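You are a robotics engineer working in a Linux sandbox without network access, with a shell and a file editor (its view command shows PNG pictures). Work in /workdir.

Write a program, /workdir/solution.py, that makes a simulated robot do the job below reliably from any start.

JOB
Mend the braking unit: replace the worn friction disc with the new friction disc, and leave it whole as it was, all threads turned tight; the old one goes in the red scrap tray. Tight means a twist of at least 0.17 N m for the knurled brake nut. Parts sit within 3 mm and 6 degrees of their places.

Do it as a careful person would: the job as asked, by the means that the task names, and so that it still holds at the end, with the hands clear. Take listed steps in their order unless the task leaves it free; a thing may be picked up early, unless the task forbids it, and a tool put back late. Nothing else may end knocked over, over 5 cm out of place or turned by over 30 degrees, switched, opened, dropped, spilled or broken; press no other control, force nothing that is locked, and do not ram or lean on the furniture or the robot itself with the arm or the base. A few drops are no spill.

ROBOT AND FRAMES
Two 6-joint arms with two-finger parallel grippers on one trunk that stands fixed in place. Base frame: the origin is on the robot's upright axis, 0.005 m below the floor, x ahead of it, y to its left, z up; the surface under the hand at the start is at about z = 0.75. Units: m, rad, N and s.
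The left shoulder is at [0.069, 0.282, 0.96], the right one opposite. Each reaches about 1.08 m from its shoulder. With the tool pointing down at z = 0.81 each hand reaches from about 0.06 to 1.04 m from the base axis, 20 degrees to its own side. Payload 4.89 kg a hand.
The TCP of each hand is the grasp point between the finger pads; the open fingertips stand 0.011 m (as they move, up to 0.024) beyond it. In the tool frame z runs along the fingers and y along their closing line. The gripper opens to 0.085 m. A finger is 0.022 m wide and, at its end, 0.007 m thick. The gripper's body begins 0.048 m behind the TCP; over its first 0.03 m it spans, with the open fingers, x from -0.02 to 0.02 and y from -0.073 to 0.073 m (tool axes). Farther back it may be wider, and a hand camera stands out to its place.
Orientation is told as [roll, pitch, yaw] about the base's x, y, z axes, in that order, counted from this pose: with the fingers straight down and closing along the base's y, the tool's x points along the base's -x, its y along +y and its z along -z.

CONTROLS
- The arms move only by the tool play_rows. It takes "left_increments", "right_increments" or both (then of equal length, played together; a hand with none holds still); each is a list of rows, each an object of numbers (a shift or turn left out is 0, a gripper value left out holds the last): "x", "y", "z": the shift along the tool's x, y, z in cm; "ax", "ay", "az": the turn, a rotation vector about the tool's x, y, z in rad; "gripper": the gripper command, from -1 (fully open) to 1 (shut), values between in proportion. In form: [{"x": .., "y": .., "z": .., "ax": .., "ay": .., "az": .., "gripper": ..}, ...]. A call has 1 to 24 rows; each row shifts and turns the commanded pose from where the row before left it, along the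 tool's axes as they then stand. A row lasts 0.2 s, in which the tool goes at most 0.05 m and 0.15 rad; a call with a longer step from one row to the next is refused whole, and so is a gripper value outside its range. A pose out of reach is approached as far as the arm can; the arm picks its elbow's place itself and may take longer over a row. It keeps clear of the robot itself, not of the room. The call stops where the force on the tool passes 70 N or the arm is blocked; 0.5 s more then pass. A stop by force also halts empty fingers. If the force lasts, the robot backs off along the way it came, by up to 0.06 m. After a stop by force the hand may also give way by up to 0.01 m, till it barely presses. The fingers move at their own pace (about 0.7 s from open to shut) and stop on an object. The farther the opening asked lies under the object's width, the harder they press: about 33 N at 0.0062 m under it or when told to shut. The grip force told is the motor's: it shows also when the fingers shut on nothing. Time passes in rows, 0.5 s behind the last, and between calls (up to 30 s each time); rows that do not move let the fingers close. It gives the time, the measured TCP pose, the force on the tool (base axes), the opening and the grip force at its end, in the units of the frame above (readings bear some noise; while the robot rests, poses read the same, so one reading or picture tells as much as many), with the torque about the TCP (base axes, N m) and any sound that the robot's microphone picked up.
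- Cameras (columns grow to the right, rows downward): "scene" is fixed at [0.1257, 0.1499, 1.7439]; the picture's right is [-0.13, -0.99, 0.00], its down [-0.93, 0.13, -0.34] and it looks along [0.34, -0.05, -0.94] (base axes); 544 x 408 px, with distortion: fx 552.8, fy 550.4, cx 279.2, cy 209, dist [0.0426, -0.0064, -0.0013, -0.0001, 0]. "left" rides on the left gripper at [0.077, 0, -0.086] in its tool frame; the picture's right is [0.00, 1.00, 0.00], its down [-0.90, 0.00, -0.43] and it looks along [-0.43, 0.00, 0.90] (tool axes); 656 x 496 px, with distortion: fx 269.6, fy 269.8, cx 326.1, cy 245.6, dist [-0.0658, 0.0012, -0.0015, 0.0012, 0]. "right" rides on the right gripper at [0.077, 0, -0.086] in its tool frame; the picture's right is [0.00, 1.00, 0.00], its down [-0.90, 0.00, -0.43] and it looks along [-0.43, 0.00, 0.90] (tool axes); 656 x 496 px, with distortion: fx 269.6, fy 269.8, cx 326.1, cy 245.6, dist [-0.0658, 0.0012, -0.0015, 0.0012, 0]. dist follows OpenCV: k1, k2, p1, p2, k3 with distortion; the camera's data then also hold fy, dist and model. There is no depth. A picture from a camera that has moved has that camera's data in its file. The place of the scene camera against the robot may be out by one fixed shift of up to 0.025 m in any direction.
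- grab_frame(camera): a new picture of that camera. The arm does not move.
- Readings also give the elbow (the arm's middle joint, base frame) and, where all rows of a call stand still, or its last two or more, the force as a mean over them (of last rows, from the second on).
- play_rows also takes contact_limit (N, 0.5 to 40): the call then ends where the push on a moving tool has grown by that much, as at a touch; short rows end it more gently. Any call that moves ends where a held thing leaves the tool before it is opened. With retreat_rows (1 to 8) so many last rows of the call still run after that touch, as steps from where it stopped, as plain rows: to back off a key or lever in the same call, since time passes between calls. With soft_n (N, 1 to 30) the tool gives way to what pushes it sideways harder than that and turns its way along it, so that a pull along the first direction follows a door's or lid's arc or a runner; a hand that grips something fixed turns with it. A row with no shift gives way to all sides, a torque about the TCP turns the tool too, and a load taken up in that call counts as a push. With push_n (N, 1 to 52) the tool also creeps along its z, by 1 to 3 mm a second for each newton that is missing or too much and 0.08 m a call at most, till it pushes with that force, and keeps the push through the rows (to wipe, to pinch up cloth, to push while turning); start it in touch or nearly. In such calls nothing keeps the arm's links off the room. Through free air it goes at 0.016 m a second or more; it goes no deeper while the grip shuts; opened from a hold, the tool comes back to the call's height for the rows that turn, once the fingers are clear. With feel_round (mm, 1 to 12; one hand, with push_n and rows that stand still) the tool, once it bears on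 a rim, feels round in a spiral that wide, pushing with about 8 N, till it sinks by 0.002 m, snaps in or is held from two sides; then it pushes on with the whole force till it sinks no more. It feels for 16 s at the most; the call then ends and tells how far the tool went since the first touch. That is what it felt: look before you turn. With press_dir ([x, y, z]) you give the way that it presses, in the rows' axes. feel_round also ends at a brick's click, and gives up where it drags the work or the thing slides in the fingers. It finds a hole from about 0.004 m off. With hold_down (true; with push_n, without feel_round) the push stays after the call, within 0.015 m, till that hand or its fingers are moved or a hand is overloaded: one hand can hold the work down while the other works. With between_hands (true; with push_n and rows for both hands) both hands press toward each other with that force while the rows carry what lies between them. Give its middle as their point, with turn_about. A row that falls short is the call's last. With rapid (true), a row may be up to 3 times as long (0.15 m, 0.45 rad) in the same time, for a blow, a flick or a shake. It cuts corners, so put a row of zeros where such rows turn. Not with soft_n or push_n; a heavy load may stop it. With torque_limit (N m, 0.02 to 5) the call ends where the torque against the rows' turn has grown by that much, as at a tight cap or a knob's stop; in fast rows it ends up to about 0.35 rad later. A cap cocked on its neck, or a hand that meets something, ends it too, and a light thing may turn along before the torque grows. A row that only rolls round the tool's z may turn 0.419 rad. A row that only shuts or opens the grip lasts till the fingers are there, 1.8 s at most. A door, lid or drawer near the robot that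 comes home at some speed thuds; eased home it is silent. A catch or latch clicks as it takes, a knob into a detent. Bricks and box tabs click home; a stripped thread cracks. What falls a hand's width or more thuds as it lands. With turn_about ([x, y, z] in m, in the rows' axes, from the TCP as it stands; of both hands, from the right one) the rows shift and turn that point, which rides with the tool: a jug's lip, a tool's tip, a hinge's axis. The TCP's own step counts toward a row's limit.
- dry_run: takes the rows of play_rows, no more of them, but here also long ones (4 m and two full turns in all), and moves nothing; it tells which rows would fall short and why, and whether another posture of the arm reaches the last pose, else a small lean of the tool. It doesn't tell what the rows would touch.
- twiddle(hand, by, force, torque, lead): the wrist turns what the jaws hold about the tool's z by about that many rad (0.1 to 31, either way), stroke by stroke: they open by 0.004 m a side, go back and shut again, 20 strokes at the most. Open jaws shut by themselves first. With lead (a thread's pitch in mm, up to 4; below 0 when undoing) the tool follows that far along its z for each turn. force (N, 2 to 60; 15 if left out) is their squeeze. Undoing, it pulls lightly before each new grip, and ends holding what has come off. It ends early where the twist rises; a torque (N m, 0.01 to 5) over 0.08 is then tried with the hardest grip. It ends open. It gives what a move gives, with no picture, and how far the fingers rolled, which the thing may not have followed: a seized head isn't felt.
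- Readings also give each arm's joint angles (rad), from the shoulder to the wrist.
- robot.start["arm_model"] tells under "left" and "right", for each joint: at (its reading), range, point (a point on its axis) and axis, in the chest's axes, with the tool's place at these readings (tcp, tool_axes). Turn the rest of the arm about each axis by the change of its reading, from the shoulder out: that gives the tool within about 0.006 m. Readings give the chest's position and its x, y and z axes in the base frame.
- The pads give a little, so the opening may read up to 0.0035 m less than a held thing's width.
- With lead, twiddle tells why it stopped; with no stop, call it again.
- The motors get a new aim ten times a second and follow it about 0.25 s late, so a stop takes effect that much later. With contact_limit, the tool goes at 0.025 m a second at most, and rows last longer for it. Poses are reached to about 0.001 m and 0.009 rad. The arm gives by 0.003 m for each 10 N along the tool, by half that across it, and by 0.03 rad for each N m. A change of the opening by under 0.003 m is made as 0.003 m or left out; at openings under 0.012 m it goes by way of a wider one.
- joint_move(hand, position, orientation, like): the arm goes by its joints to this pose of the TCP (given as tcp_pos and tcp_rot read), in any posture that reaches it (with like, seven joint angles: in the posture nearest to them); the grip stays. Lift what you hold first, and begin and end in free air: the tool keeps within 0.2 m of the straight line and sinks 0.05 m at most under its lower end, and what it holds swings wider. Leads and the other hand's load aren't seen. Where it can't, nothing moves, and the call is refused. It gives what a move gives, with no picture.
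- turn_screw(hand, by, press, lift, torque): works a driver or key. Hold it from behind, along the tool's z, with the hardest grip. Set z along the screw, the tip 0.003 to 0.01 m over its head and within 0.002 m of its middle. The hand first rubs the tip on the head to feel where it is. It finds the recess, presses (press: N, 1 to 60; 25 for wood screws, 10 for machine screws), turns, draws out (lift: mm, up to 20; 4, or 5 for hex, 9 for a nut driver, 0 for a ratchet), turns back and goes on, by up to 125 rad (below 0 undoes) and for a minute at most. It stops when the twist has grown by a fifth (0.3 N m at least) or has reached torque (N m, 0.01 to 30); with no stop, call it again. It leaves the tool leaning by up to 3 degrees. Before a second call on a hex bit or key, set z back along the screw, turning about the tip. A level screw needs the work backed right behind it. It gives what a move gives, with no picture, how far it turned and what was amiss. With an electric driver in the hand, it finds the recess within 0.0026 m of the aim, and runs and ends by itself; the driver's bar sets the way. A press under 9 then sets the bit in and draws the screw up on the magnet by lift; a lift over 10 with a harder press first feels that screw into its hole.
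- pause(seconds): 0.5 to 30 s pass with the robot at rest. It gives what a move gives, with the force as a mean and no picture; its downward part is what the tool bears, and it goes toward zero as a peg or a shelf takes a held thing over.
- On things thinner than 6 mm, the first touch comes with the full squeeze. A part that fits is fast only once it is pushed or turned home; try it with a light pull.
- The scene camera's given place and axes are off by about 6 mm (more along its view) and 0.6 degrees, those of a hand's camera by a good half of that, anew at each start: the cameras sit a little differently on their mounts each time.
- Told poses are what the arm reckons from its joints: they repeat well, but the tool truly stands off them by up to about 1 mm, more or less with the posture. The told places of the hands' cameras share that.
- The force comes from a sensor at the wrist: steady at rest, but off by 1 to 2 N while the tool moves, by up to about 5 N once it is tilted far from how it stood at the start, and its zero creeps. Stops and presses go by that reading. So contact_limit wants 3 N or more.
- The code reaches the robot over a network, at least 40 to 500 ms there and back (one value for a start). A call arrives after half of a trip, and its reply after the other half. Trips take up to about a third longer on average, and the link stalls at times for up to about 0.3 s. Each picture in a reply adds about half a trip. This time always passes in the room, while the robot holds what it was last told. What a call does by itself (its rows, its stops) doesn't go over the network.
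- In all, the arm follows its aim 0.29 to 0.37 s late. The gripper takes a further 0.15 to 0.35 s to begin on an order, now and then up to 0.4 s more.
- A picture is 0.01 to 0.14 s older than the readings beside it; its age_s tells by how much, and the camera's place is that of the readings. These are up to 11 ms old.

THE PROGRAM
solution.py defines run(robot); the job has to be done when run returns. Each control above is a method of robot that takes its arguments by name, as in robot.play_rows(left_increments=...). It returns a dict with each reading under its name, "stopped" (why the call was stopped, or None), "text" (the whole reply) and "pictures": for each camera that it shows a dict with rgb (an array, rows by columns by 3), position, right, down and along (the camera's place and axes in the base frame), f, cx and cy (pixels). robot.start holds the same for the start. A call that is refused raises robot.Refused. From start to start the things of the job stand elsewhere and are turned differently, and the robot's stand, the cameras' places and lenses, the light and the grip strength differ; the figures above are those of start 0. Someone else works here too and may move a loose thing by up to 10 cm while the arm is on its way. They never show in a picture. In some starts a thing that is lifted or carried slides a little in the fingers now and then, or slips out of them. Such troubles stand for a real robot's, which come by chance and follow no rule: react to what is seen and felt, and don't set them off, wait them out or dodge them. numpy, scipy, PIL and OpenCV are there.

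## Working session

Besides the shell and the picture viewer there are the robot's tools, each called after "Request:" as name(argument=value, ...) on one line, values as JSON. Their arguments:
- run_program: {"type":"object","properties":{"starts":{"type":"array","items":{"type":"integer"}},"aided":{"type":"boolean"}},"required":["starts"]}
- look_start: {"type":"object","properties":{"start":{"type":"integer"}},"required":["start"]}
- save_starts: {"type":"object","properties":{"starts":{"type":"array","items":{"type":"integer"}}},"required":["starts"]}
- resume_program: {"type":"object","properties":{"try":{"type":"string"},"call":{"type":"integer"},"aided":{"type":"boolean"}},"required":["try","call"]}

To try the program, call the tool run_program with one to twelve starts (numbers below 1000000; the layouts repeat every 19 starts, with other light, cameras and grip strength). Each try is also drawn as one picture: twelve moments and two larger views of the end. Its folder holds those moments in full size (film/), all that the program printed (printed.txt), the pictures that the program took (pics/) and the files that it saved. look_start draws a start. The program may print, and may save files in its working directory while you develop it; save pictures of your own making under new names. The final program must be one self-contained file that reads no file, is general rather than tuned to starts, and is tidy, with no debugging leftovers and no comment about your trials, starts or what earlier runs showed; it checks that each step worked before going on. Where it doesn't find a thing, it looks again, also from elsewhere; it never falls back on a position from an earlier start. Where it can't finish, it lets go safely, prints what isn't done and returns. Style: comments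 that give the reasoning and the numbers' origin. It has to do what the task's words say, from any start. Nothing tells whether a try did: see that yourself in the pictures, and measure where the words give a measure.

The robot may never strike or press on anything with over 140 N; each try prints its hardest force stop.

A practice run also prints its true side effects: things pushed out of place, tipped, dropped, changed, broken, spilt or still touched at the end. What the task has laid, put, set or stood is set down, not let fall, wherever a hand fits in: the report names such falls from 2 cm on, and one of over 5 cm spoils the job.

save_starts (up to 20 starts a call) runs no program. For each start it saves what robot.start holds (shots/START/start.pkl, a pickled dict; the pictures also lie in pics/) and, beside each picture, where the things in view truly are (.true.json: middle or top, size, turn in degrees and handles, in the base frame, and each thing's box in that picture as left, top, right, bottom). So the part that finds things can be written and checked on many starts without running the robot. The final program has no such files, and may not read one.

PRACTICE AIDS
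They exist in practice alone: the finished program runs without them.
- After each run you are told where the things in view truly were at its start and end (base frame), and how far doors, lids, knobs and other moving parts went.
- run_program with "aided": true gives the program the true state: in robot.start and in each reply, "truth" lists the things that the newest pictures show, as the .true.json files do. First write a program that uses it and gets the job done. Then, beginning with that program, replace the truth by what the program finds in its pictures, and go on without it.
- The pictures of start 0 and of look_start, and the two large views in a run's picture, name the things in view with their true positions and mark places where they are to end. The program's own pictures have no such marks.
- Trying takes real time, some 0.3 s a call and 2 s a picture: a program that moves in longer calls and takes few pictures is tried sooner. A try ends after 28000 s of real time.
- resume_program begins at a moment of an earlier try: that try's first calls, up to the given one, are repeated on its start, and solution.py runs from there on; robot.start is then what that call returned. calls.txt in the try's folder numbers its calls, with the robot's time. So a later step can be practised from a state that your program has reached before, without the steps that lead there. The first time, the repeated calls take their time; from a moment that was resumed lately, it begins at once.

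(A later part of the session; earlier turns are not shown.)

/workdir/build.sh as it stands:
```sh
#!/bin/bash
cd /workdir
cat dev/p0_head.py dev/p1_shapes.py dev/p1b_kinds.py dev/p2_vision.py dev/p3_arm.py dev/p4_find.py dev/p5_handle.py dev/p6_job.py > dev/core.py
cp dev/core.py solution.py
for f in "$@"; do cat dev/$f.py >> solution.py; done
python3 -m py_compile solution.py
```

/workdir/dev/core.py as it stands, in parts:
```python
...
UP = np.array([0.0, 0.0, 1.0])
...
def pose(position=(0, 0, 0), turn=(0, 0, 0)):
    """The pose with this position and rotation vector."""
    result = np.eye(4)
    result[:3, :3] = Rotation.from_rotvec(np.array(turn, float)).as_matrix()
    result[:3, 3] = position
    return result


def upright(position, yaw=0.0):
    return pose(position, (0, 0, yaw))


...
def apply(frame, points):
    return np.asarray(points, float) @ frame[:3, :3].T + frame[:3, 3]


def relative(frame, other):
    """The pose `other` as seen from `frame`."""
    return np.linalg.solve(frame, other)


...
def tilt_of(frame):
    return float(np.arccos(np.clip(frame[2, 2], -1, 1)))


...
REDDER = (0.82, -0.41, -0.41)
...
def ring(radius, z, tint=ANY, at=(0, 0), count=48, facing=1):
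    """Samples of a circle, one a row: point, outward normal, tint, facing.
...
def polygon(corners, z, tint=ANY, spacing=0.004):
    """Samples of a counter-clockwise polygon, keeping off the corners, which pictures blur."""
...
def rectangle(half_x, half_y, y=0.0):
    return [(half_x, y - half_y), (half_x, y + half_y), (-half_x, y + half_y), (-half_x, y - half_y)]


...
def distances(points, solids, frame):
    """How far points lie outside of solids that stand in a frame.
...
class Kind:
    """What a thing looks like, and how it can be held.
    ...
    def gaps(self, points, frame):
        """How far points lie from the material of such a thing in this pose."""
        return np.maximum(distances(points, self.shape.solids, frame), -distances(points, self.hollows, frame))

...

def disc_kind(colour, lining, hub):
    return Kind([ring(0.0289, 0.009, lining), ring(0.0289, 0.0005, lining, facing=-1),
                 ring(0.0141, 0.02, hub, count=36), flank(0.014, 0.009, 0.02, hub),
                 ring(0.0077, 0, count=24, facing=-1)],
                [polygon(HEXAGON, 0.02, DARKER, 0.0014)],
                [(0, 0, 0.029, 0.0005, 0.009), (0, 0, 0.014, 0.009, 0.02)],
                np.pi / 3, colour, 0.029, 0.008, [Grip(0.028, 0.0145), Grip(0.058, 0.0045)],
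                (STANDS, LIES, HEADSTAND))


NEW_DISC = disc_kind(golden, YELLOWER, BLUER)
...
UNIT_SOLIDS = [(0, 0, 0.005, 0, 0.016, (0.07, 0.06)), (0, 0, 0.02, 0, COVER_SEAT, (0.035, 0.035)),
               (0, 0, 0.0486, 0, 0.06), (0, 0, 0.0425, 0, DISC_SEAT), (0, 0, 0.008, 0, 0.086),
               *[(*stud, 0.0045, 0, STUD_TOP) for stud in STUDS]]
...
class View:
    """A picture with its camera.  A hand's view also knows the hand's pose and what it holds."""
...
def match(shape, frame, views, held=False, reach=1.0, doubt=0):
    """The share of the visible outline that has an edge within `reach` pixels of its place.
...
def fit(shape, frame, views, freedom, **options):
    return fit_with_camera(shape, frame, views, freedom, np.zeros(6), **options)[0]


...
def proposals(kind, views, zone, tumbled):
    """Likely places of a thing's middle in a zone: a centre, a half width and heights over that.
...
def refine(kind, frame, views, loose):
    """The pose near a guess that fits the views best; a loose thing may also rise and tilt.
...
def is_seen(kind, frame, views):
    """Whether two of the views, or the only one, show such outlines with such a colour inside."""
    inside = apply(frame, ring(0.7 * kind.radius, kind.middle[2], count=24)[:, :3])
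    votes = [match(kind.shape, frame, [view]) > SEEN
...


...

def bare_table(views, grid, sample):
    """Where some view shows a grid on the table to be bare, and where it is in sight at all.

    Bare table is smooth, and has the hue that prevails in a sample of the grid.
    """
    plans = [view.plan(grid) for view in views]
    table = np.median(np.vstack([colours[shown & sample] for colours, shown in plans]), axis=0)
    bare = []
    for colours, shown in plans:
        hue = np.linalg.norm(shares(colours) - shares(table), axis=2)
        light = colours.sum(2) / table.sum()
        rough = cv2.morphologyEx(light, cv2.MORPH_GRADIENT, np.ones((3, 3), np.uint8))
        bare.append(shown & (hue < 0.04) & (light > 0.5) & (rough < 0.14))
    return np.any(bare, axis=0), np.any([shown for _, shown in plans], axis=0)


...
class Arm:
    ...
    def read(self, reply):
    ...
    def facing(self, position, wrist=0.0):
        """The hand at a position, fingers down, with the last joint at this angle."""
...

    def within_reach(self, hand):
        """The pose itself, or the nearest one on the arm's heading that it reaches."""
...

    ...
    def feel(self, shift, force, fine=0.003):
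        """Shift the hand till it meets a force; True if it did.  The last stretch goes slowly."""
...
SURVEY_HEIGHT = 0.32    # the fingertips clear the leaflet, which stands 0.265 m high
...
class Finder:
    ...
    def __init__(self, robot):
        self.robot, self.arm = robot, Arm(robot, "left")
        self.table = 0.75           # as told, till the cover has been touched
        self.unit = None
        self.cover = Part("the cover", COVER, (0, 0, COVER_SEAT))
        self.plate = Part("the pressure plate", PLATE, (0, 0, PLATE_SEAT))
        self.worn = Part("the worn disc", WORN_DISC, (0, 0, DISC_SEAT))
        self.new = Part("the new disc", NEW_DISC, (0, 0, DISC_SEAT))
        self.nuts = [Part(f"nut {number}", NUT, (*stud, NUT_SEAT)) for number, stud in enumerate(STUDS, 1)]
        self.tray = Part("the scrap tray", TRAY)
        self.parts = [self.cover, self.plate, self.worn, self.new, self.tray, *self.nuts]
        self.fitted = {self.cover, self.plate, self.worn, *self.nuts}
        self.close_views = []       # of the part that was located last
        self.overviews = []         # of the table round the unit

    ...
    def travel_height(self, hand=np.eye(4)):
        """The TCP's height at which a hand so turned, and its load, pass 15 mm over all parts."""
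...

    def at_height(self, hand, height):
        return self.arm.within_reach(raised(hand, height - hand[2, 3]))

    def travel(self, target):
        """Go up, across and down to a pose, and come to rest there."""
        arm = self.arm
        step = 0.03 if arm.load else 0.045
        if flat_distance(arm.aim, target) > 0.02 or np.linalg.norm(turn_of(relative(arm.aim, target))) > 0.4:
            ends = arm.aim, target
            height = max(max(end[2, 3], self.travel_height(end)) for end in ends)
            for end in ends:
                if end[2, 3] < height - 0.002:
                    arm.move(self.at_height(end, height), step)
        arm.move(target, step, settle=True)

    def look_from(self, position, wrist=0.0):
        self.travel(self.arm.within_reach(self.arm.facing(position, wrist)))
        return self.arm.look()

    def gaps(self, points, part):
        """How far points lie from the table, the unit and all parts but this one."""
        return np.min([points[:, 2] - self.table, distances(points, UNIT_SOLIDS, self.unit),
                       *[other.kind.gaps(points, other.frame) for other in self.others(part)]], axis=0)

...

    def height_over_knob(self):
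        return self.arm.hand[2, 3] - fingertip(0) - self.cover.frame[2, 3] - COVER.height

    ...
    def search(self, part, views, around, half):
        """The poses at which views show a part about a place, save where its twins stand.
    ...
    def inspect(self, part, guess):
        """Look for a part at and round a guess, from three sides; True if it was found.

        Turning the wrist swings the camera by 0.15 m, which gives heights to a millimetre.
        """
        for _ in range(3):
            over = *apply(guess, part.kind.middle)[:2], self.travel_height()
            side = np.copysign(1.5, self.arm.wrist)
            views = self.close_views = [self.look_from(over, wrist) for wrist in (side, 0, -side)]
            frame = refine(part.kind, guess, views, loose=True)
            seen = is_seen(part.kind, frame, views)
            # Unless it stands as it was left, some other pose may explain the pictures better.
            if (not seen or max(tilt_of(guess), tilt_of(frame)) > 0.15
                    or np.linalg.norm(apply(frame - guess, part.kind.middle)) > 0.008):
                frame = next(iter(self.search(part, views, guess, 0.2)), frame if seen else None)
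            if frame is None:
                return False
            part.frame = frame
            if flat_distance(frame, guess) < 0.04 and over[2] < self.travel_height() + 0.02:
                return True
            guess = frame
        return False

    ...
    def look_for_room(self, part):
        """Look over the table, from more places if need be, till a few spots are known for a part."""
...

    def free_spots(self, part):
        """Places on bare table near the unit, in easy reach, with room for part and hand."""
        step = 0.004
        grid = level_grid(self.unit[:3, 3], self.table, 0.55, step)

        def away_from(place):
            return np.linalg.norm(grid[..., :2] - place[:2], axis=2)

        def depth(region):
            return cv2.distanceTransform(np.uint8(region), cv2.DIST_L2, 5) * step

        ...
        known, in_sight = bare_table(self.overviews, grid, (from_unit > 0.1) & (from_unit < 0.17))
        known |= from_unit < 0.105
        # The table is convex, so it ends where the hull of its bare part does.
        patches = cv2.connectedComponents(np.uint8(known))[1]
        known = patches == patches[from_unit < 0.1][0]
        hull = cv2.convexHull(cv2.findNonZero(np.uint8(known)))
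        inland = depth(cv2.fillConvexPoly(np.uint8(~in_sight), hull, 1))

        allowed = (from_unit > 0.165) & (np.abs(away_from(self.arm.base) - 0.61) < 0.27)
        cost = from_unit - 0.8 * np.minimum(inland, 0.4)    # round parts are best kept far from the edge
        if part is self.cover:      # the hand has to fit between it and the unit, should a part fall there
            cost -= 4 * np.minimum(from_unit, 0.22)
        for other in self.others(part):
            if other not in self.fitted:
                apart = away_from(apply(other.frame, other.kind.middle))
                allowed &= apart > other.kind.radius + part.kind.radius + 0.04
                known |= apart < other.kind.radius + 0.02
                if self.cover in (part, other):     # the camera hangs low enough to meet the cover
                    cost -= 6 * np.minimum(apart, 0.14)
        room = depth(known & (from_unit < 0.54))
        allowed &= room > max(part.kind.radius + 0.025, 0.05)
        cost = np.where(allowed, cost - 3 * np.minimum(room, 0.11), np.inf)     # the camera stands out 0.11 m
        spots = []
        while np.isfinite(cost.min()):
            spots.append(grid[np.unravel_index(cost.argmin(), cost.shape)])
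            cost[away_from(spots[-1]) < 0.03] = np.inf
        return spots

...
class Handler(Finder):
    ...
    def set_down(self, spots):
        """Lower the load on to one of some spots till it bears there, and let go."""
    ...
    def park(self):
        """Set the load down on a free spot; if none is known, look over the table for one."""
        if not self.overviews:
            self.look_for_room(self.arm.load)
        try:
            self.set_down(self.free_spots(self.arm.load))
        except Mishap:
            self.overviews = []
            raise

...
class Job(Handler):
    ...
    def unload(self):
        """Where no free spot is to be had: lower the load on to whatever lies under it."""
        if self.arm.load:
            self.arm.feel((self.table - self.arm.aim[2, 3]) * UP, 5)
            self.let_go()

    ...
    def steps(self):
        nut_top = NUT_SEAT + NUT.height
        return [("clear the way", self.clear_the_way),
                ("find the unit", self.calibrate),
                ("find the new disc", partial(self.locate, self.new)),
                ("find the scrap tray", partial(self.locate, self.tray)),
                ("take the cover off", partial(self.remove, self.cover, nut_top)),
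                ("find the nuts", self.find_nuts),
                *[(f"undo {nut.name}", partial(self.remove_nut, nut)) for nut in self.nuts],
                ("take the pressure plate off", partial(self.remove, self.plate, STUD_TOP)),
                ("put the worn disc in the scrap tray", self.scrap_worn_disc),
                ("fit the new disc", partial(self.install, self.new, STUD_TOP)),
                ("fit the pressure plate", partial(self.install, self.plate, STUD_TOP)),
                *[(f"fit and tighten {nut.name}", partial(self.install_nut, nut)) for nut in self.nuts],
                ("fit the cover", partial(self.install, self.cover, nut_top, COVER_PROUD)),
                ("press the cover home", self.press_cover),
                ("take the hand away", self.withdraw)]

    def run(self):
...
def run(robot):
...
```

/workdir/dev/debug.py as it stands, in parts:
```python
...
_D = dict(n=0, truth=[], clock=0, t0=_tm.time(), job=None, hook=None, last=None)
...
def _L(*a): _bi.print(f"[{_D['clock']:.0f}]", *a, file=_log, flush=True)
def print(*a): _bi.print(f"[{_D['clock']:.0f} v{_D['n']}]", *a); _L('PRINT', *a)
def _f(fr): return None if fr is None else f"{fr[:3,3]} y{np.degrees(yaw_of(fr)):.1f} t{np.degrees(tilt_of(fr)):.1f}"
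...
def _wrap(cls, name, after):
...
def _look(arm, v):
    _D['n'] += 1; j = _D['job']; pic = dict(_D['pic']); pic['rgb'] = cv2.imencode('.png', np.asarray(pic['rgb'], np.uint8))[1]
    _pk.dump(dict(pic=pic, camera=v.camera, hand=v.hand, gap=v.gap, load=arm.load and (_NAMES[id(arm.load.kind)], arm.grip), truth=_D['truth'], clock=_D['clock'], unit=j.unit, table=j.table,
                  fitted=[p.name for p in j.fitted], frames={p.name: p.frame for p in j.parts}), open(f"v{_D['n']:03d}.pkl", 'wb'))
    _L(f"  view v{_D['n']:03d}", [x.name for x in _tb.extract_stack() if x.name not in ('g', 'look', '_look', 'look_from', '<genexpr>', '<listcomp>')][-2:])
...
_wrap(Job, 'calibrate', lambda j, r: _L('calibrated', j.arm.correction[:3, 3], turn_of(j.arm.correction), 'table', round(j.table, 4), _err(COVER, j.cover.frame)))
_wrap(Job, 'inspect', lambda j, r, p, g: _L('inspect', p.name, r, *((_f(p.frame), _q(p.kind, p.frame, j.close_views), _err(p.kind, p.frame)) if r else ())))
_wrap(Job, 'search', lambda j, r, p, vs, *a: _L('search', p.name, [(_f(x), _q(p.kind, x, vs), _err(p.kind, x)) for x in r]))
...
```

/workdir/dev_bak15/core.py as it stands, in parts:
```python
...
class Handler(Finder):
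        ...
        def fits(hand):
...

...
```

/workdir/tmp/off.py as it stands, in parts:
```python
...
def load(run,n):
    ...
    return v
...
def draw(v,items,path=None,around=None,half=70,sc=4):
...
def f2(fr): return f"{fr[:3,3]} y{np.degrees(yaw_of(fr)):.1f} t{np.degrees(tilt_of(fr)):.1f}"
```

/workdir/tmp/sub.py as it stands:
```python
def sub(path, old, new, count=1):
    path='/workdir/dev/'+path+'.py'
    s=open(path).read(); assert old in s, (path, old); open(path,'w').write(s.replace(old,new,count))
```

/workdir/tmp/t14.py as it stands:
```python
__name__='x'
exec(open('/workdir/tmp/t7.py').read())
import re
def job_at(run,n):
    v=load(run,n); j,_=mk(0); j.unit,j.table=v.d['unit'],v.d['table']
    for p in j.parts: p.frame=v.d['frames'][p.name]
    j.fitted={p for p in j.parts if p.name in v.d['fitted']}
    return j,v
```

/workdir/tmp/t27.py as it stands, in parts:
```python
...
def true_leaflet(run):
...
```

View /workdir/tmp/m.png

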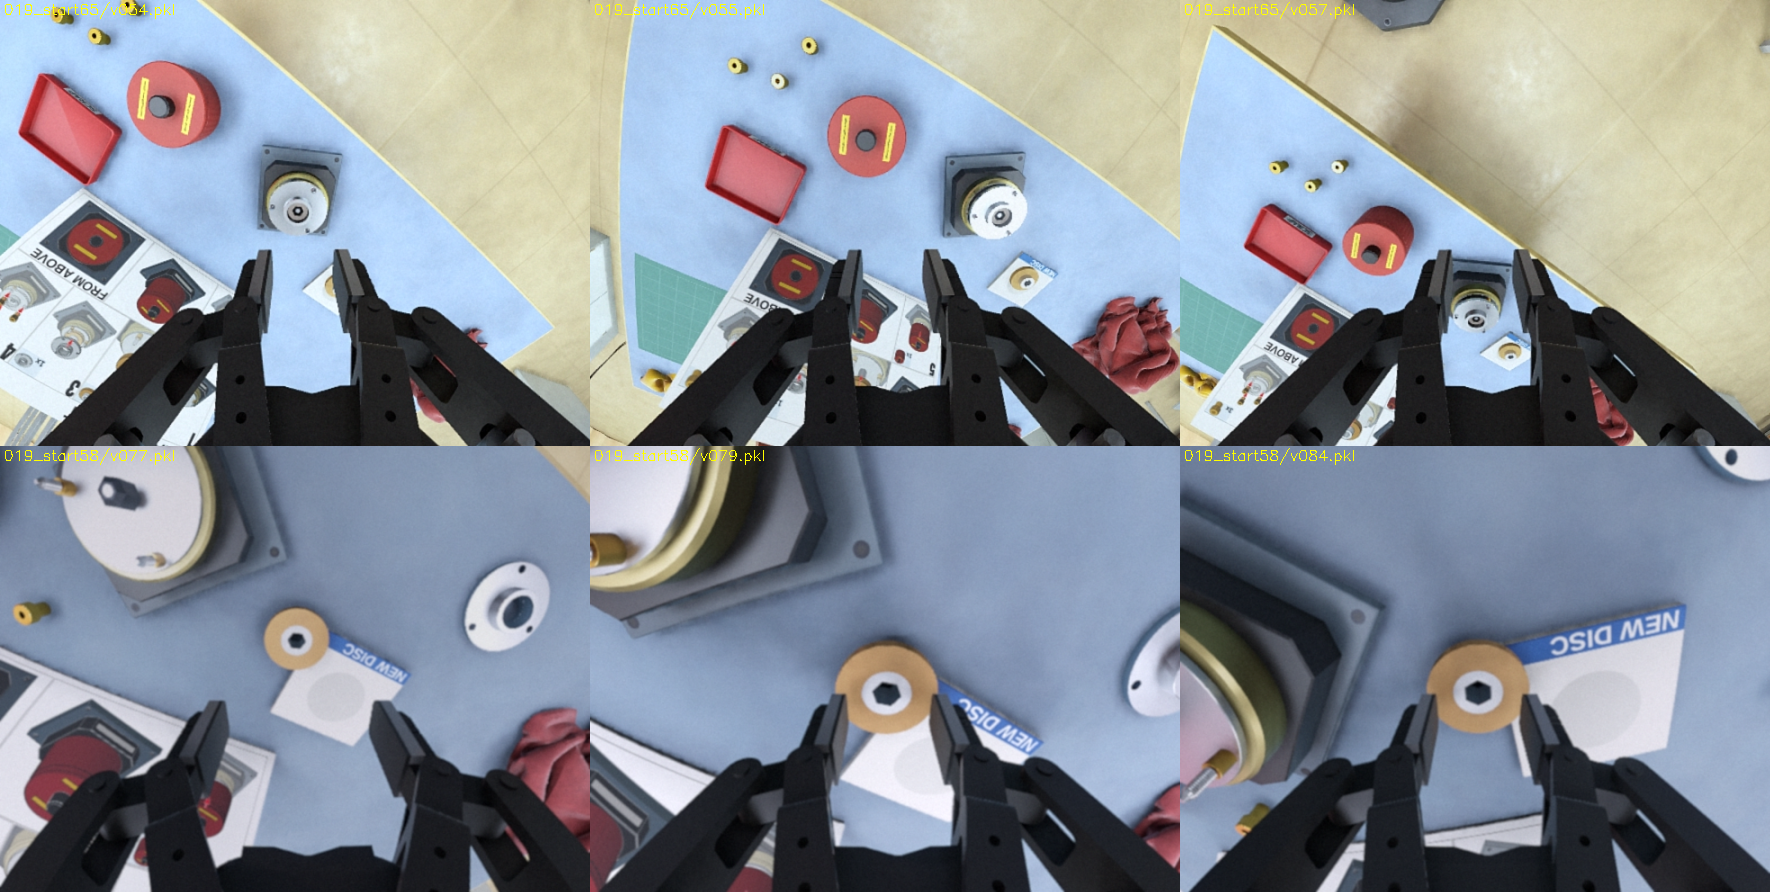

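```bash
cd /workdir; cp -r dev dev_bak19; grep 'search the new' runs/019_start58/log.txt | cut -c1-400; cat > tmp/e.py <<'E'
exec(open('/workdir/tmp/sub.py').read())
# ---- leaflet
sub('p1b_kinds','''

def disc_kind(''','''
# The leaflet leans on a stand.  Its frame lies in its face, in the middle of the three red pictures.
LEAFLET_SLOPE, LEAFLET_PICTURE, LEAFLET_TOP = 0.98, 0.07, 0.265
LEAFLET = Kind([], [polygon(np.add(rectangle(0.21, 0.158), (0.022, 0.073)), 0, REDDER, 0.01)],
               [(0.022, 0.073, 0, -0.16, 0, (0.21, 0.158))], 2 * np.pi, red, 0.037, 0)


def disc_kind(''')
E
python3 tmp/e.py; ./build.sh; cat > tmp/t29.py <<'E'
from off import *
from t27 import true_leaflet
import os,time
from multiprocessing import Pool
def find(views,unit):
    shape=LEAFLET.shape
    guesses=[upright(place,yaw)@pose(turn=(LEAFLET_SLOPE,0,0)) for place in proposals(LEAFLET,views,(unit[:3,3],0.5,(LEAFLET_PICTURE,)),False) for yaw in np.arange(-np.pi,0,0.05)]
    guesses=sorted(guesses,key=lambda g:match(shape,g,views,reach=7.0,doubt=30))[-6:]
    fs=[fit(shape,g,views,[0.02,0.02,0.005,0,0,0.2],reaches=(12,9,7,5,3,2)) for g in guesses]
    return max(fs,key=lambda g:match(shape,g,views,reach=2.0,doubt=30)) if fs else None
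def one(run):
    try:
        L=true_leaflet(run)
        if L is None: return
        v9=load(run,9); corr=relative(View(dict(v9.d['pic'],rgb=v9.rgb)).camera,v9.camera)
        views=[load(run,n) for n in (1,2,6)]
        for v in views: v.camera=v.camera@corr
        t=time.time(); f=find(views,v9.d['unit'])
    except Exception as e: return f'{run} {e!r}'
    if f is None: return f'{run} none'
    r=relative(L,f@pose(turn=(-LEAFLET_SLOPE,0,0)))
    return f"{run} L{int(run.split('start')[1])%19} {f2(r)} {match(LEAFLET.shape,f,views,reach=2.0):.2f} {time.time()-t:.1f}s"
runs=[os.path.basename(r) for r in sorted(glob.glob('/workdir/runs/*')) if os.path.exists(r+'/v015.pkl')]
with Pool(6) as p:
    for o in p.map(one,runs):
        if o: print(o)
E
cd tmp; nproc; OMP_NUM_THREADS=1 python3 t29.py
```

```text
[53] search the new disc [('[0.443  0.568  0.7576] y-27.6 t0.0', [0.95, 0.91], 'ERR [ 2.   1.  -3.4] yaw -27.6 truetilt 0')]
[899] search the new disc [('[0.4395 0.4953 0.7544] y-97.7 t0.0', [0.57, 0.6, 0.58], 'ERR [ 0.5 -0.7  1.4] yaw -0.7 truetilt 180')]
2
011_start0 L0 [-0.0235 -0.0509  0.076 ] y0.1 t0.0 0.91 1.5s
011_start1 L1 [-0.0222 -0.0514  0.078 ] y0.7 t0.0 0.88 4.0s
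011_start2 L2 [-0.0227 -0.0506  0.0776] y0.1 t0.0 0.90 4.9s
012_start10 TypeError("'NoneType' object is not subscriptable")
012_start11 L11 [-0.0214 -0.052   0.0772] y0.3 t0.0 0.92 4.0s
012_start13 L13 [-0.0215 -0.0493  0.0767] y0.3 t0.0 0.83 3.9s
012_start14 L14 [-0.0238 -0.0484  0.076 ] y0.3 t0.0 0.88 4.6s
012_start18 L18 [-0.1321 -0.2992  0.0656] y-5.7 t0.0 0.06 4.2s
012_start3 L3 [-0.0227 -0.0513  0.0774] y-0.3 t0.0 0.91 4.0s
012_start4 L4 [-0.0218 -0.0506  0.0761] y0.5 t0.0 0.86 4.2s
012_start5 L5 [-0.0231 -0.0499  0.0756] y0.1 t0.0 0.81 4.2s
012_start6 L6 [-0.1164 -0.0512  0.0773] y0.1 t0.0 0.42 4.8s
012_start7 L7 [-0.0218 -0.0519  0.0784] y0.6 t0.0 0.86 4.4s
012_start8 L8 [-0.1575 -0.0479  0.0719] y0.2 t0.0 0.46 3.6s
012_start9 L9 [ 0.1258 -0.046   0.0711] y0.5 t0.0 0.48 3.1s
014_start0 L0 [-0.0239 -0.0505  0.0752] y0.3 t0.0 0.90 4.2s
014_start1 L1 [-0.0222 -0.0523  0.079 ] y0.7 t0.0 0.89 4.1s
014_start22 L3 [-0.0228 -0.05    0.0774] y-0.3 t0.0 0.88 3.9s
014_start26 L7 [-0.0211 -0.0509  0.0786] y0.3 t0.0 0.87 3.3s
014_start27 L8 [-0.165  -0.0492  0.0733] y-0.8 t0.0 0.42 4.4s
014_start30 L11 [-0.0216 -0.0516  0.0771] y0.1 t0.0 0.92 4.2s
014_start31 L12 [-0.0227 -0.0507  0.0799] y-0.2 t0.0 0.86 2.9s
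014_start32 L13 [-0.0214 -0.0506  0.0782] y0.4 t0.0 0.79 4.5s
014_start34 L15 [-0.0218 -0.0517  0.0759] y0.5 t0.0 0.80 2.7s
014_start35 L16 [-0.0217 -0.0501  0.0769] y-0.8 t0.0 0.79 4.4s
014_start36 L17 [ 0.1265 -0.0488  0.0743] y-0.1 t0.0 0.44 4.0s
014_start37 L18 [-0.1749 -0.3232  0.082 ] y22.6 t0.0 0.18 5.0s
015_start38 L0 [-0.0228 -0.0503  0.0778] y0.3 t0.0 0.88 4.8s
015_start40 L2 [-0.0233 -0.0494  0.0762] y0.4 t0.0 0.86 4.5s
015_start41 L3 [-0.022  -0.0499  0.0778] y-0.3 t0.0 0.90 4.0s
015_start43 L5 [-0.0233 -0.0473  0.072 ] y0.2 t0.0 0.80 4.6s
015_start44 L6 [-0.1641 -0.0505  0.076 ] y-0.1 t0.0 0.41 3.4s
015_start46 L8 [-0.1667 -0.051   0.0775] y-0.5 t0.0 0.43 3.2s
015_start47 L9 [ 0.1279 -0.0468  0.0731] y0.5 t0.0 0.48 4.4s
015_start48 L10 [-0.1366 -0.0525  0.0772] y0.3 t0.0 0.44 3.5s
015_start50 L12 [-0.0231 -0.052   0.0793] y-0.3 t0.0 0.92 3.2s
015_start51 L13 [-0.021  -0.0498  0.0766] y0.4 t0.0 0.83 4.6s
015_start54 L16 [-0.0212 -0.0506  0.077 ] y-0.1 t0.0 0.92 4.3s
015_start56 L18 [-0.1625 -0.293   0.0464] y71.3 t0.0 0.17 4.4s
016_start57 L0 [-0.023  -0.0496  0.0763] y0.2 t0.0 0.85 4.6s
016_start58 L1 [-0.0224 -0.0516  0.0801] y0.7 t0.0 0.90 3.9s
016_start59 L2 [-0.0232 -0.0499  0.0784] y0.2 t0.0 0.85 3.9s
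016_start61 L4 [-0.0226 -0.0478  0.0708] y0.1 t0.0 0.82 4.6s
016_start62 L5 [-0.021  -0.0494  0.0751] y0.1 t0.0 0.83 3.7s
016_start64 L7 [-0.0218 -0.0517  0.0801] y0.4 t0.0 0.84 3.7s
016_start65 L8 [-0.158  -0.0478  0.073 ] y0.3 t0.0 0.43 3.9s
016_start66 L9 [ 0.0893 -0.0486  0.0765] y0.5 t0.0 0.51 4.1s
016_start68 L11 [-0.0206 -0.0525  0.0773] y0.3 t0.0 0.91 3.8s
016_start71 L14 [-0.0236 -0.0493  0.075 ] y0.3 t0.0 0.87 4.4s
016_start72 L15 [-0.0205 -0.0503  0.076 ] y0.3 t0.0 0.83 3.1s
016_start75 L18 [-0.134  -0.3058  0.0745] y23.5 t0.0 0.08 4.8s
018_start57 L0 [-0.0231 -0.0497  0.0766] y0.3 t0.0 0.87 4.9s
018_start59 L2 [-0.0234 -0.0501  0.0785] y0.3 t0.0 0.84 4.7s
018_start60 L3 [-0.0224 -0.0506  0.0783] y-0.1 t0.0 0.89 4.4s
018_start61 L4 [-0.0228 -0.0489  0.0742] y0.3 t0.0 0.83 3.6s
018_start63 L6 [-0.1488 -0.0504  0.0757] y0.1 t0.0 0.37 4.0s
018_start65 L8 [-0.1585 -0.0472  0.072 ] y0.4 t0.0 0.43 5.1s
018_start66 L9 [ 0.1269 -0.0475  0.0748] y0.5 t0.0 0.49 3.7s
018_start68 L11 [-0.0205 -0.0525  0.0773] y0.3 t0.0 0.91 3.6s
018_start69 L12 [-0.0227 -0.0508  0.0793] y-0.3 t0.0 0.91 4.0s
018_start70 L13 [-0.0223 -0.0511  0.0766] y0.5 t0.0 0.84 3.0s
018_start71 L14 [-0.0234 -0.0503  0.0775] y0.3 t0.0 0.85 4.0s
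018_start72 L15 [-0.0208 -0.0515  0.0772] y0.3 t0.0 0.85 4.1s
019_start57 L0 [-0.0228 -0.05    0.077 ] y0.2 t0.0 0.87 4.1s
019_start58 L1 [-0.0217 -0.0514  0.0795] y0.6 t0.0 0.90 4.1s
019_start59 L2 [-0.023  -0.0498  0.0782] y0.2 t0.0 0.84 3.2s
019_start61 L4 [-0.0224 -0.0482  0.0715] y0.1 t0.0 0.82 3.0s
019_start62 L5 [-0.0213 -0.0491  0.0746] y0.1 t0.0 0.81 3.6s
019_start64 L7 [-0.0218 -0.0519  0.0804] y0.5 t0.0 0.84 4.9s
019_start65 L8 [-0.1587 -0.0477  0.0732] y0.2 t0.0 0.44 4.4s
019_start66 L9 [ 0.1268 -0.0477  0.0755] y0.7 t0.0 0.49 2.2s
019_start68 L11 [-0.0206 -0.0527  0.0774] y0.3 t0.0 0.91 1.3s
019_start71 L14 [-0.0234 -0.0497  0.0756] y0.2 t0.0 0.87 4.9s
019_start72 L15 [-0.02   -0.0501  0.0753] y0.3 t0.0 0.81 2.6s
019_start75 L18 [-0.1271 -0.2983  0.0729] y26.2 t0.0 0.06 1.4s
```

```bash
cd /workdir; sed -i 's/0.98, 0.07, 0.265/0.98, 0.076, 0.265/' dev/p1b_kinds.py; ./build.sh; cd tmp; sed -i 's/for place in proposals(LEAFLET,views,/for view in views for place in proposals(LEAFLET,[view],/; s/Pool(6)/Pool(2)/' t29.py; OMP_NUM_THREADS=1 python3 t29.py | sort -k2,2V | cut -c1-90
```

```text
011_start0 L0 [-0.0234 -0.051   0.0761] y0.1 t0.0 0.91 2.9s
014_start0 L0 [-0.024  -0.0505  0.0753] y0.3 t0.0 0.90 2.8s
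015_start38 L0 [-0.0228 -0.0504  0.0781] y0.3 t0.0 0.88 2.7s
016_start57 L0 [-0.023  -0.0496  0.0765] y0.2 t0.0 0.85 2.1s
018_start57 L0 [-0.0231 -0.0498  0.0768] y0.3 t0.0 0.87 2.7s
019_start57 L0 [-0.0228 -0.05    0.0771] y0.2 t0.0 0.87 2.8s
011_start1 L1 [-0.0221 -0.0517  0.0784] y0.7 t0.0 0.88 2.2s
014_start1 L1 [-0.0221 -0.0525  0.0793] y0.7 t0.0 0.90 2.8s
016_start58 L1 [-0.0224 -0.0517  0.0803] y0.7 t0.0 0.90 2.4s
019_start58 L1 [-0.0217 -0.0515  0.0797] y0.6 t0.0 0.89 2.7s
011_start2 L2 [-0.0227 -0.0508  0.0779] y0.1 t0.0 0.89 2.2s
015_start40 L2 [-0.0233 -0.0498  0.0771] y0.4 t0.0 0.86 2.1s
016_start59 L2 [-0.0232 -0.05    0.0787] y0.2 t0.0 0.85 2.7s
018_start59 L2 [-0.0234 -0.0502  0.0787] y0.3 t0.0 0.85 2.7s
019_start59 L2 [-0.0229 -0.0499  0.0785] y0.2 t0.0 0.85 3.0s
012_start3 L3 [-0.0226 -0.0513  0.0775] y-0.3 t0.0 0.92 2.9s
014_start22 L3 [-0.0227 -0.05    0.0775] y-0.3 t0.0 0.89 2.8s
015_start41 L3 [-0.022  -0.0499  0.0779] y-0.3 t0.0 0.91 2.1s
018_start60 L3 [-0.0224 -0.0507  0.0785] y-0.1 t0.0 0.88 2.8s
012_start4 L4 [-0.0219 -0.0507  0.0763] y0.5 t0.0 0.85 2.7s
016_start61 L4 [-0.0224 -0.0484  0.0727] y0.0 t0.0 0.82 2.7s
018_start61 L4 [-0.0226 -0.0495  0.0759] y0.2 t0.0 0.85 2.9s
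019_start61 L4 [-0.0221 -0.0495  0.0751] y-0.0 t0.0 0.83 3.0s
012_start5 L5 [-0.023  -0.0501  0.0759] y0.1 t0.0 0.82 2.7s
015_start43 L5 [-0.0232 -0.0477  0.0728] y0.2 t0.0 0.81 2.4s
016_start62 L5 [-0.0209 -0.0495  0.0753] y0.1 t0.0 0.83 2.8s
019_start62 L5 [-0.0212 -0.0496  0.0755] y0.1 t0.0 0.82 2.6s
012_start6 L6 [-0.0223 -0.0512  0.0777] y0.1 t0.0 0.78 3.0s
015_start44 L6 [-0.0221 -0.0516  0.0778] y-0.1 t0.0 0.78 2.8s
018_start63 L6 [-0.0229 -0.0511  0.0776] y0.1 t0.0 0.78 3.1s
012_start7 L7 [-0.0219 -0.052   0.0787] y0.6 t0.0 0.86 2.3s
014_start26 L7 [-0.0211 -0.051   0.0789] y0.3 t0.0 0.87 2.9s
016_start64 L7 [-0.0218 -0.0517  0.0802] y0.4 t0.0 0.84 2.9s
019_start64 L7 [-0.0218 -0.052   0.0807] y0.4 t0.0 0.85 2.2s
012_start8 L8 [-0.0241 -0.051   0.0766] y-0.1 t0.0 0.93 2.2s
014_start27 L8 [-0.0218 -0.0521  0.0748] y-0.8 t0.0 0.93 2.7s
015_start46 L8 [-0.0225 -0.0523  0.0777] y-0.5 t0.0 0.91 2.7s
016_start65 L8 [-0.0256 -0.0506  0.0787] y0.0 t0.0 0.89 2.6s
018_start65 L8 [-0.0256 -0.0504  0.0788] y0.0 t0.0 0.85 2.7s
019_start65 L8 [-0.0254 -0.0507  0.0786] y-0.1 t0.0 0.89 2.1s
012_start9 L9 [-0.022  -0.0512  0.0772] y0.4 t0.0 0.81 2.6s
015_start47 L9 [-0.0208 -0.0506  0.0778] y0.6 t0.0 0.80 2.8s
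016_start66 L9 [-0.0224 -0.051   0.0794] y0.5 t0.0 0.82 2.7s
018_start66 L9 [-0.0226 -0.0511  0.0791] y0.5 t0.0 0.81 3.0s
019_start66 L9 [-0.0231 -0.0512  0.0795] y0.6 t0.0 0.82 2.2s
015_start48 L10 [-0.0235 -0.0535  0.0793] y0.4 t0.0 0.79 2.7s
012_start11 L11 [-0.0214 -0.0521  0.0775] y0.3 t0.0 0.92 2.5s
014_start30 L11 [-0.0217 -0.0518  0.0775] y0.1 t0.0 0.92 2.7s
016_start68 L11 [-0.0207 -0.0528  0.0776] y0.3 t0.0 0.91 2.6s
018_start68 L11 [-0.0206 -0.0526  0.0775] y0.3 t0.0 0.91 3.0s
019_start68 L11 [-0.0206 -0.0529  0.0777] y0.3 t0.0 0.91 2.7s
014_start31 L12 [-0.0227 -0.0508  0.0803] y-0.2 t0.0 0.87 2.8s
015_start50 L12 [-0.0231 -0.0521  0.0796] y-0.3 t0.0 0.93 2.9s
018_start69 L12 [-0.0227 -0.051   0.0796] y-0.3 t0.0 0.91 2.2s
012_start13 L13 [-0.0215 -0.0494  0.0769] y0.3 t0.0 0.83 2.8s
014_start32 L13 [-0.0214 -0.0508  0.0786] y0.5 t0.0 0.79 2.8s
015_start51 L13 [-0.021  -0.0499  0.0768] y0.4 t0.0 0.83 2.9s
018_start70 L13 [-0.0224 -0.0511  0.0768] y0.5 t0.0 0.83 2.1s
012_start14 L14 [-0.0238 -0.0485  0.0764] y0.3 t0.0 0.88 2.7s
016_start71 L14 [-0.0234 -0.0495  0.0755] y0.3 t0.0 0.87 2.8s
018_start71 L14 [-0.0231 -0.0505  0.078 ] y0.3 t0.0 0.85 2.2s
019_start71 L14 [-0.0232 -0.0498  0.076 ] y0.2 t0.0 0.87 2.9s
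014_start34 L15 [-0.022  -0.0519  0.0762] y0.5 t0.0 0.80 2.7s
016_start72 L15 [-0.0205 -0.0505  0.0764] y0.3 t0.0 0.83 2.8s
018_start72 L15 [-0.0209 -0.0516  0.0773] y0.3 t0.0 0.84 2.5s
019_start72 L15 [-0.0202 -0.0504  0.0758] y0.3 t0.0 0.81 2.8s
014_start35 L16 [-0.0219 -0.0506  0.0777] y-0.8 t0.0 0.79 2.6s
015_start54 L16 [-0.0212 -0.0508  0.0772] y-0.1 t0.0 0.93 2.4s
014_start36 L17 [-0.0221 -0.0508  0.078 ] y0.0 t0.0 0.84 2.7s
012_start18 L18 [-0.0246 -0.0495  0.0773] y-0.2 t0.0 0.81 2.7s
014_start37 L18 [-0.0235 -0.0505  0.0773] y-0.2 t0.0 0.83 2.7s
015_start56 L18 [-0.0221 -0.0505  0.0743] y-0.3 t0.0 0.79 2.0s
016_start75 L18 [-0.024  -0.0497  0.0779] y0.2 t0.0 0.83 2.9s
019_start75 L18 [-0.0234 -0.0501  0.0789] y0.1 t0.0 0.82 2.7s
012_start10 TypeError("'NoneType' object is not subscriptable")
```

```bash
cd /workdir; cat > tmp/e.py <<'E'
exec(open('/workdir/tmp/sub.py').read())
sub('p1b_kinds','''# The leaflet leans on a stand.  Its frame lies in its face, in the middle of the three red pictures.
LEAFLET_SLOPE, LEAFLET_PICTURE, LEAFLET_TOP = 0.98, 0.076, 0.265
''','''# The leaflet leans on a stand.  Its frame lies in its face, in the middle one of three red pictures.
LEAFLET_SLOPE, PICTURE_HEIGHT = 0.98, 0.076
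''')
sub('p1b_kinds','''                 ring(0.0077, 0, count=24, facing=-1)],''','''                 ring(0.0141, 0, hub, count=36, facing=-1), ring(0.0077, 0, count=24, facing=-1)],''')
sub('p2_vision','''def bare_table(''','''def detect_leaflet(views, centre):
    """The pose of the leaflet that faces the robot near a point of the table, or None."""
    def merit(frame, reach=2.0):
        return match(LEAFLET.shape, frame, views, reach=reach, doubt=30)

    zone = centre, 0.5, (PICTURE_HEIGHT,)
    guesses = [upright(place, yaw) @ pose(turn=(LEAFLET_SLOPE, 0, 0)) for view in views
               for place in proposals(LEAFLET, [view], zone, False) for yaw in np.arange(-np.pi, 0, 0.05)]
    frames = [fit(LEAFLET.shape, guess, views, [0.02, 0.02, 0.005, 0, 0, 0.2], reaches=(12, 9, 7, 5, 3, 2))
              for guess in sorted(guesses, key=partial(merit, reach=7.0))[-6:]]
    # Set on the wrong red picture, half of the outline still fits.
    return max((frame for frame in frames if match(LEAFLET.shape, frame, views, reach=2.0) > 0.62),
               key=merit, default=None)


def bare_table(''')
sub('p4_find','''        self.unit = None
''','''        self.unit = self.leaflet = None
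''')
sub('p4_find','''    def at_height(self, hand, height):''','''    def leaflet_gaps(self, points):
        return np.full(len(points), np.inf) if self.leaflet is None else LEAFLET.gaps(points, self.leaflet)

    def past_leaflet(self, start, end, height):
        """The least height, from this one up, at which the way between two poses clears the leaflet."""
        arm, balls = self.arm, [(0.095, 0.13)]      # this takes in the camera, however it is turned
        if arm.load:
            balls.append((apply(arm.grip, arm.load.kind.middle)[2], arm.load.kind.radius + 0.035))
        way = np.linspace(start[:3, 3], end[:3, 3], 20) * (1, 1, 0)
        while any(self.leaflet_gaps(way + (height + z) * UP).min() < radius for z, radius in balls):
            height += 0.01
        return height

    def at_height(self, hand, height):''')
sub('p4_find','''            height = max(max(end[2, 3], self.travel_height(end)) for end in ends)
''','''            height = self.past_leaflet(*ends, max(max(end[2, 3], self.travel_height(end)) for end in ends))
''')
sub('p4_find','''        self.travel(self.arm.within_reach(self.arm.facing(position, wrist)))
''','''        hand = self.arm.within_reach(self.arm.facing(position, wrist))
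        self.travel(self.at_height(hand, self.past_leaflet(hand, hand, hand[2, 3])))
''')
sub('p4_find','''        """How far points lie from the table, the unit and all parts but this one."""
        return np.min([points[:, 2] - self.table, distances(points, UNIT_SOLIDS, self.unit),
''','''        """How far points lie from the table, the leaflet, the unit and all parts but this one."""
        return np.min([points[:, 2] - self.table, self.leaflet_gaps(points), distances(points, UNIT_SOLIDS, self.unit),
''')
sub('p4_find','''    def height_over_knob(self):''','''    def find_leaflet(self):
        """Find the one tall thing that stands near the work, so as to keep off it."""
        over_unit = self.arm.facing((*self.unit[:2, 3], self.table + SURVEY_HEIGHT))
        for aside in (0, -0.15, 0.15):
            views = [self.look_from(apply(over_unit, (0, aside, 0)), wrist) for wrist in (-1.9, 0, 1.9)]
            self.leaflet = detect_leaflet(views, self.unit[:3, 3])
            if self.leaflet is not None:
                return
        print("no leaflet is in sight")

    def height_over_knob(self):''')
sub('p4_find','''            seen = is_seen(part.kind, frame, views)
            # Unless it stands as it was left, some other pose may explain the pictures better.
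            if (not seen or max(tilt_of(guess), tilt_of(frame)) > 0.15
''','''            seen = is_seen(part.kind, frame, views)
            # Unless it plainly stands as it was left, some other pose may explain the pictures better.
            if (not seen or match(part.kind.shape, frame, views) < 0.7 or max(tilt_of(guess), tilt_of(frame)) > 0.15
''')
sub('p4_find','''    def free_spots(self, part):
        """Places on bare table near the unit, in easy reach, with room for part and hand."""
''','''    def free_spots(self, part, spare=0.025):
        """Places on bare table near the unit, with so much room and reach to spare; the best first."""
''')
sub('p4_find','''        allowed = (from_unit > 0.165) & (np.abs(away_from(self.arm.base) - 0.61) < 0.27)
''','''        allowed = (from_unit > 0.14 + spare) & (np.abs(away_from(self.arm.base) - 0.61) < 0.3 - spare)
        allowed &= self.leaflet_gaps(grid.reshape(-1, 3) + 0.13 * UP).reshape(allowed.shape) > 0.1 + spare
''')
sub('p4_find','part.kind.radius + 0.04\n','part.kind.radius + 0.015 + spare\n')
sub('p4_find','max(part.kind.radius + 0.025, 0.05)','max(part.kind.radius, 0.025) + spare')
sub('p5_handle','''        if not self.overviews:
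            self.look_for_room(self.arm.load)
        try:
            self.set_down(self.free_spots(self.arm.load))
''','''        part = self.arm.load
        if not self.overviews:
            self.look_for_room(part)
        try:
            self.set_down(self.free_spots(part) + self.free_spots(part, spare=0.01))
''')
sub('p6_job','''        """Where no free spot is to be had: lower the load on to whatever lies under it."""
        if self.arm.load:
            self.arm.feel(''','''        """Where no free spot is to be had: lower the load into the tray, which keeps it from rolling off."""
        if self.arm.load:
            self.look_from((*self.tray.frame[:2, 3], self.travel_height()))
            self.arm.feel(''')
sub('p6_job','''                ("find the new disc", ''','''                ("find the leaflet", self.find_leaflet),
                ("find the new disc", ''')
sub('debug','''_wrap(Job, 'inspect',''','''_wrap(Job, 'find_leaflet', lambda j, r: _L('leaflet', _f(j.leaflet), [(np.round(relative(upright(np.array(t['centre']) - 0.1325 * UP, np.radians(t['yaw'])), j.leaflet)[:3, 3] - (-0.022, -0.051, 0.077), 3)) for t in _D['truth'] or [] if t['name'] == 'brake leaflet' and j.leaflet is not None]))
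_wrap(Job, 'past_leaflet', lambda j, r, a, b, h: r > h and _L('DETOUR', round(r - h, 3), a[:3, 3], b[:3, 3], j.arm.load and j.arm.load.name))
_wrap(Job, 'inspect',''')
sub('debug','unit=j.unit,','unit=j.unit, leaflet=j.leaflet,')
E
python3 tmp/e.py; ./build.sh; cat > tmp/t30.py <<'E'
exec(open('/workdir/tmp/t14.py').read())
sys.path.insert(0,'/workdir/tmp')
from t27 import true_leaflet
def leaf(run): return true_leaflet(run)@pose((-0.022,-0.051,0.077),(LEAFLET_SLOPE,0,0))
j,v=job_at('019_start65',57); j.leaflet=leaf('019_start65'); j.overviews=[load('019_start65',n) for n in (54,55,56,57)]
for sp in (0.025,0.01): 
    s=j.free_spots(j.plate,sp); print(sp,len(s),np.array(s)[:5])
j,v=job_at('019_start58',78); j.leaflet=leaf('019_start58'); j.new.handled=True
for ns in ((73,74,75),(76,77,78)):
    vs=[load('019_start58',n) for n in ns]
    print([(f2(f),match(NEW_DISC.shape,f,vs)) for f in j.search(j.new,vs,j.new.frame,0.2)])
j,v=job_at('019_start61',44); j.leaflet=leaf('019_start61')
print(j.past_leaflet(upright((0.73,0.31,0)),upright((0.54,-0.2,0)),j.travel_height())-j.table, j.travel_height()-j.table)
j.overviews=[load('019_start61',35)]; print(np.array(j.free_spots(j.plate))[:4])
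E
python3 tmp/t30.py
```

```text
0.025 0 []
0.01 4 [[ 0.8641  0.0218  0.7469]
 [ 0.9521  0.3138  0.7469]
 [ 0.5921 -0.2022  0.7469]
 [ 0.5041 -0.1102  0.7469]]
[('[0.4391 0.4948 0.7747] y90.0 t180.0', 0.7294429708222812)]
[('[0.4395 0.4959 0.7739] y-63.4 t180.0', 0.8530183727034121)]
0.2857340285895511 0.1457340285895511
[[ 0.7955  0.3609  0.7467]
 [ 0.3675 -0.1431  0.7467]
 [ 0.7875  0.3929  0.7467]
 [ 0.7635  0.3529  0.7467]]
```

```bash
cd /workdir; cat > tmp/t31.py <<'E'
exec(open('/workdir/tmp/t14.py').read())
import os
from multiprocessing import Pool
cases=[]
for r in sorted(glob.glob('/workdir/runs/01[5689]_*')):
    run=os.path.basename(r); vs=[]; seen=set()
    if not os.path.exists(r+'/log.txt'): continue
    for l in open(r+'/log.txt'):
        m=re.search(r"view v(\d+) .*'inspect'",l)
        if m: vs.append(int(m.group(1)))
        m=re.search(r"search the (new|worn) disc",l)
        if m and len(vs)>=3 and vs[-1]>40 and (m.group(1)) not in seen: cases.append((run,m.group(1),vs[-3:])); seen.add(m.group(1))
def one(c):
    run,name,ns=c; j,v=job_at(run,ns[-1]); p=getattr(j,name); p.handled=True; vs=[load(run,n) for n in ns]
    T=[t for w in vs for t in w.d['truth'] or [] if t['name']==name+' friction disc' and 'centre' in t]
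    fs=j.search(p,vs,vs[-1].hand,0.2)
    if not T: return f'{c} no truth {len(fs)}'
    t=T[-1]
    if not fs: return f"{c} none; true {t['centre']} {t['tilt']} dist {np.linalg.norm(vs[-1].hand[:2,3]-t['centre'][:2]):.2f}"
    f=fs[0]; return f"{c} err {np.round((apply(f,0.01*UP)-t['centre'])*1e3,1)} tilt {np.degrees(tilt_of(f)):.0f}/{t['tilt']} q {match(p.kind.shape,f,vs):.2f}"
print(len(cases))
with Pool(2) as p:
    for o in p.imap(one,cases): print(o,flush=True)
E
OMP_NUM_THREADS=1 timeout 570 python3 tmp/t31.py
```

```text
23Traceback (most recent call last):
  File "/workdir/tmp/t31.py", line 23, in <module>
    for o in p.imap(one,cases): print(o,flush=True)
             ~~~~~~^^^^^^^^^^^
    raise value
    put(task)
    ~~~^^^^^^
    self._send_bytes(_ForkingPickler.dumps(obj))
                     ~~~~~~~~~~~~~~~~~~~~~^^^^^
    cls(buf, protocol).dump(obj)
    ~~~~~~~~~~~~~~~~~~~~~~~^^^^^
_pickle.PicklingError: Can't pickle <function one at 0x7ffb2366dd00>: import of module 'x' failed
```

```bash
cd /workdir; sed -i "2i __name__='__main__'" tmp/t31.py; OMP_NUM_THREADS=1 timeout 575 python3 tmp/t31.py
```

```text
23
('015_start38', 'worn', [42, 43, 44]) err [ 0.3 -1.9  1.2] tilt 0/0 q 0.94
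('015_start38', 'new', [60, 61, 62]) err [ 0.7 -1.   0.9] tilt 9/8 q 0.94
('015_start41', 'worn', [65, 66, 67]) err [-0.4 -1.3  0.8] tilt 0/0 q 0.87
('015_start44', 'new', [58, 59, 60]) err [-0.4 -0.4 -0.2] tilt 0/0 q 0.97
('015_start50', 'new', [49, 50, 51]) err [-0.4  0.2  1.7] tilt 180/180 q 0.66
('015_start51', 'worn', [42, 43, 44]) err [-0.6 -1.2  1.2] tilt 168/169 q 0.97
('015_start54', 'new', [49, 50, 51]) err [ 0.3 -0.2 -0.4] tilt 0/0 q 0.90
('019_start57', 'worn', [51, 52, 53]) err [-0.8 -0.7  1. ] tilt 16/16 q 0.94
('019_start57', 'new', [64, 65, 66]) err [ 0.4 -0.5  0.4] tilt 15/16 q 0.92
('019_start58', 'worn', [55, 56, 57]) err [-0.1 -0.2  0.8] tilt 17/17 q 0.94
('019_start58', 'new', [73, 74, 75]) err [ 0.1 -1.2  1.8] tilt 180/180 q 0.73
('019_start59', 'worn', [62, 63, 64]) err [ 0.6 -0.3  1.8] tilt 0/0 q 0.94
('019_start59', 'new', [80, 81, 82]) err [ 0.1 -0.8  2.5] tilt 180/180 q 0.85
('019_start61', 'worn', [62, 63, 64]) err [1.8 0.5 1. ] tilt 17/16 q 0.91
('019_start62', 'worn', [71, 72, 73]) err [ 0.3 -0.9  1. ] tilt 180/180 q 0.93
('019_start62', 'new', [89, 90, 91]) err [ 0.2 -1.1  0.2] tilt 19/19 q 0.87
('019_start66', 'new', [60, 61, 62]) err [-0.4 -0.4  1.6] tilt 0/0 q 0.89
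('019_start71', 'worn', [70, 71, 72]) err [ 0.  -1.   1.2] tilt 149/31 q 0.71
('019_start71', 'new', [88, 89, 90]) err [ 0.2 -0.8  1. ] tilt 180/180 q 0.89
('019_start72', 'worn', [51, 52, 53]) err [-0.3 -0.6  0.6] tilt 0/0 q 0.94
('019_start72', 'new', [64, 65, 66]) err [ 0.4 -0.9 -0.1] tilt 15/15 q 0.92
('019_start75', 'worn', [66, 67, 68]) err [-1.3 -2.   0.6] tilt 180/173 q 0.91
('019_start75', 'new', [93, 94, 95]) err [ 1.5 -0.   0.8] tilt 9/9 q 0.77
```

```bash
cd /workdir; grep 'search the worn\|inspect the worn' runs/019_start71/log.txt | cut -c1-250; cat > tmp/t32.py <<'E'
exec(open('/workdir/tmp/t14.py').read())
run='019_start71'; ims=[]
for ns in ((70,71,72),(73,74,75)):
    j,v=job_at(run,ns[-1]); p=j.worn; p.handled=True; vs=[load(run,n) for n in ns]
    f=j.search(p,vs,vs[-1].hand,0.2)[0]; g=refine(p.kind,f@pose((0,0,0.02),(np.pi,0,0)),vs,True)
    print(f2(f),match(p.kind.shape,f,vs),match(p.kind.shape,f,vs,doubt=30),'| flipped',f2(g),match(p.kind.shape,g,vs),match(p.kind.shape,g,vs,doubt=30))
    ims.append(np.hstack([draw(w,[(p.kind.shape,f)],around=f[:3,3],half=50,sc=4) for w in vs]))
cv2.imwrite('/workdir/tmp/m.png',np.vstack(ims))
E
python3 tmp/t32.py
```

```text
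[815] search the worn disc [('[0.6317 0.1761 0.8324] y-131.3 t30.4', [0.72, 0.91, 0.93], 'ERR [-0.  -0.9  1. ] yaw 4.7 truetilt 31')]
[850] search the worn disc [('[0.6319 0.1766 0.8319] y-129.5 t30.6', [0.81, 0.93, 0.97], 'ERR [ 0.2 -0.4  0.5] yaw 6.5 truetilt 31')]
[850] inspect the worn disc True [0.6319 0.1766 0.8319] y-129.5 t30.6 [0.81, 0.93, 0.97] ERR [ 0.2 -0.4  0.5] yaw 6.5 truetilt 31
[918] inspect the worn disc True [ 0.7178 -0.2245  0.7558] y-98.4 t0.0 [0.98, 0.94, 0.91] ERR [-0.2 -0.5  0.8] yaw 0.6 truetilt 0
[0.6303 0.166  0.8498] y-84.7 t149.5 0.7055555555555556 0.5644444444444444 | flipped [0.6317 0.1761 0.8324] y48.7 t30.4 0.85995085995086 0.704225352112676
[0.6319 0.1766 0.8319] y-129.5 t30.6 0.918918918918919 0.723404255319149 | flipped [0.6305 0.1666 0.849 ] y86.8 t150.7 0.5724137931034483 0.4368421052631579
```

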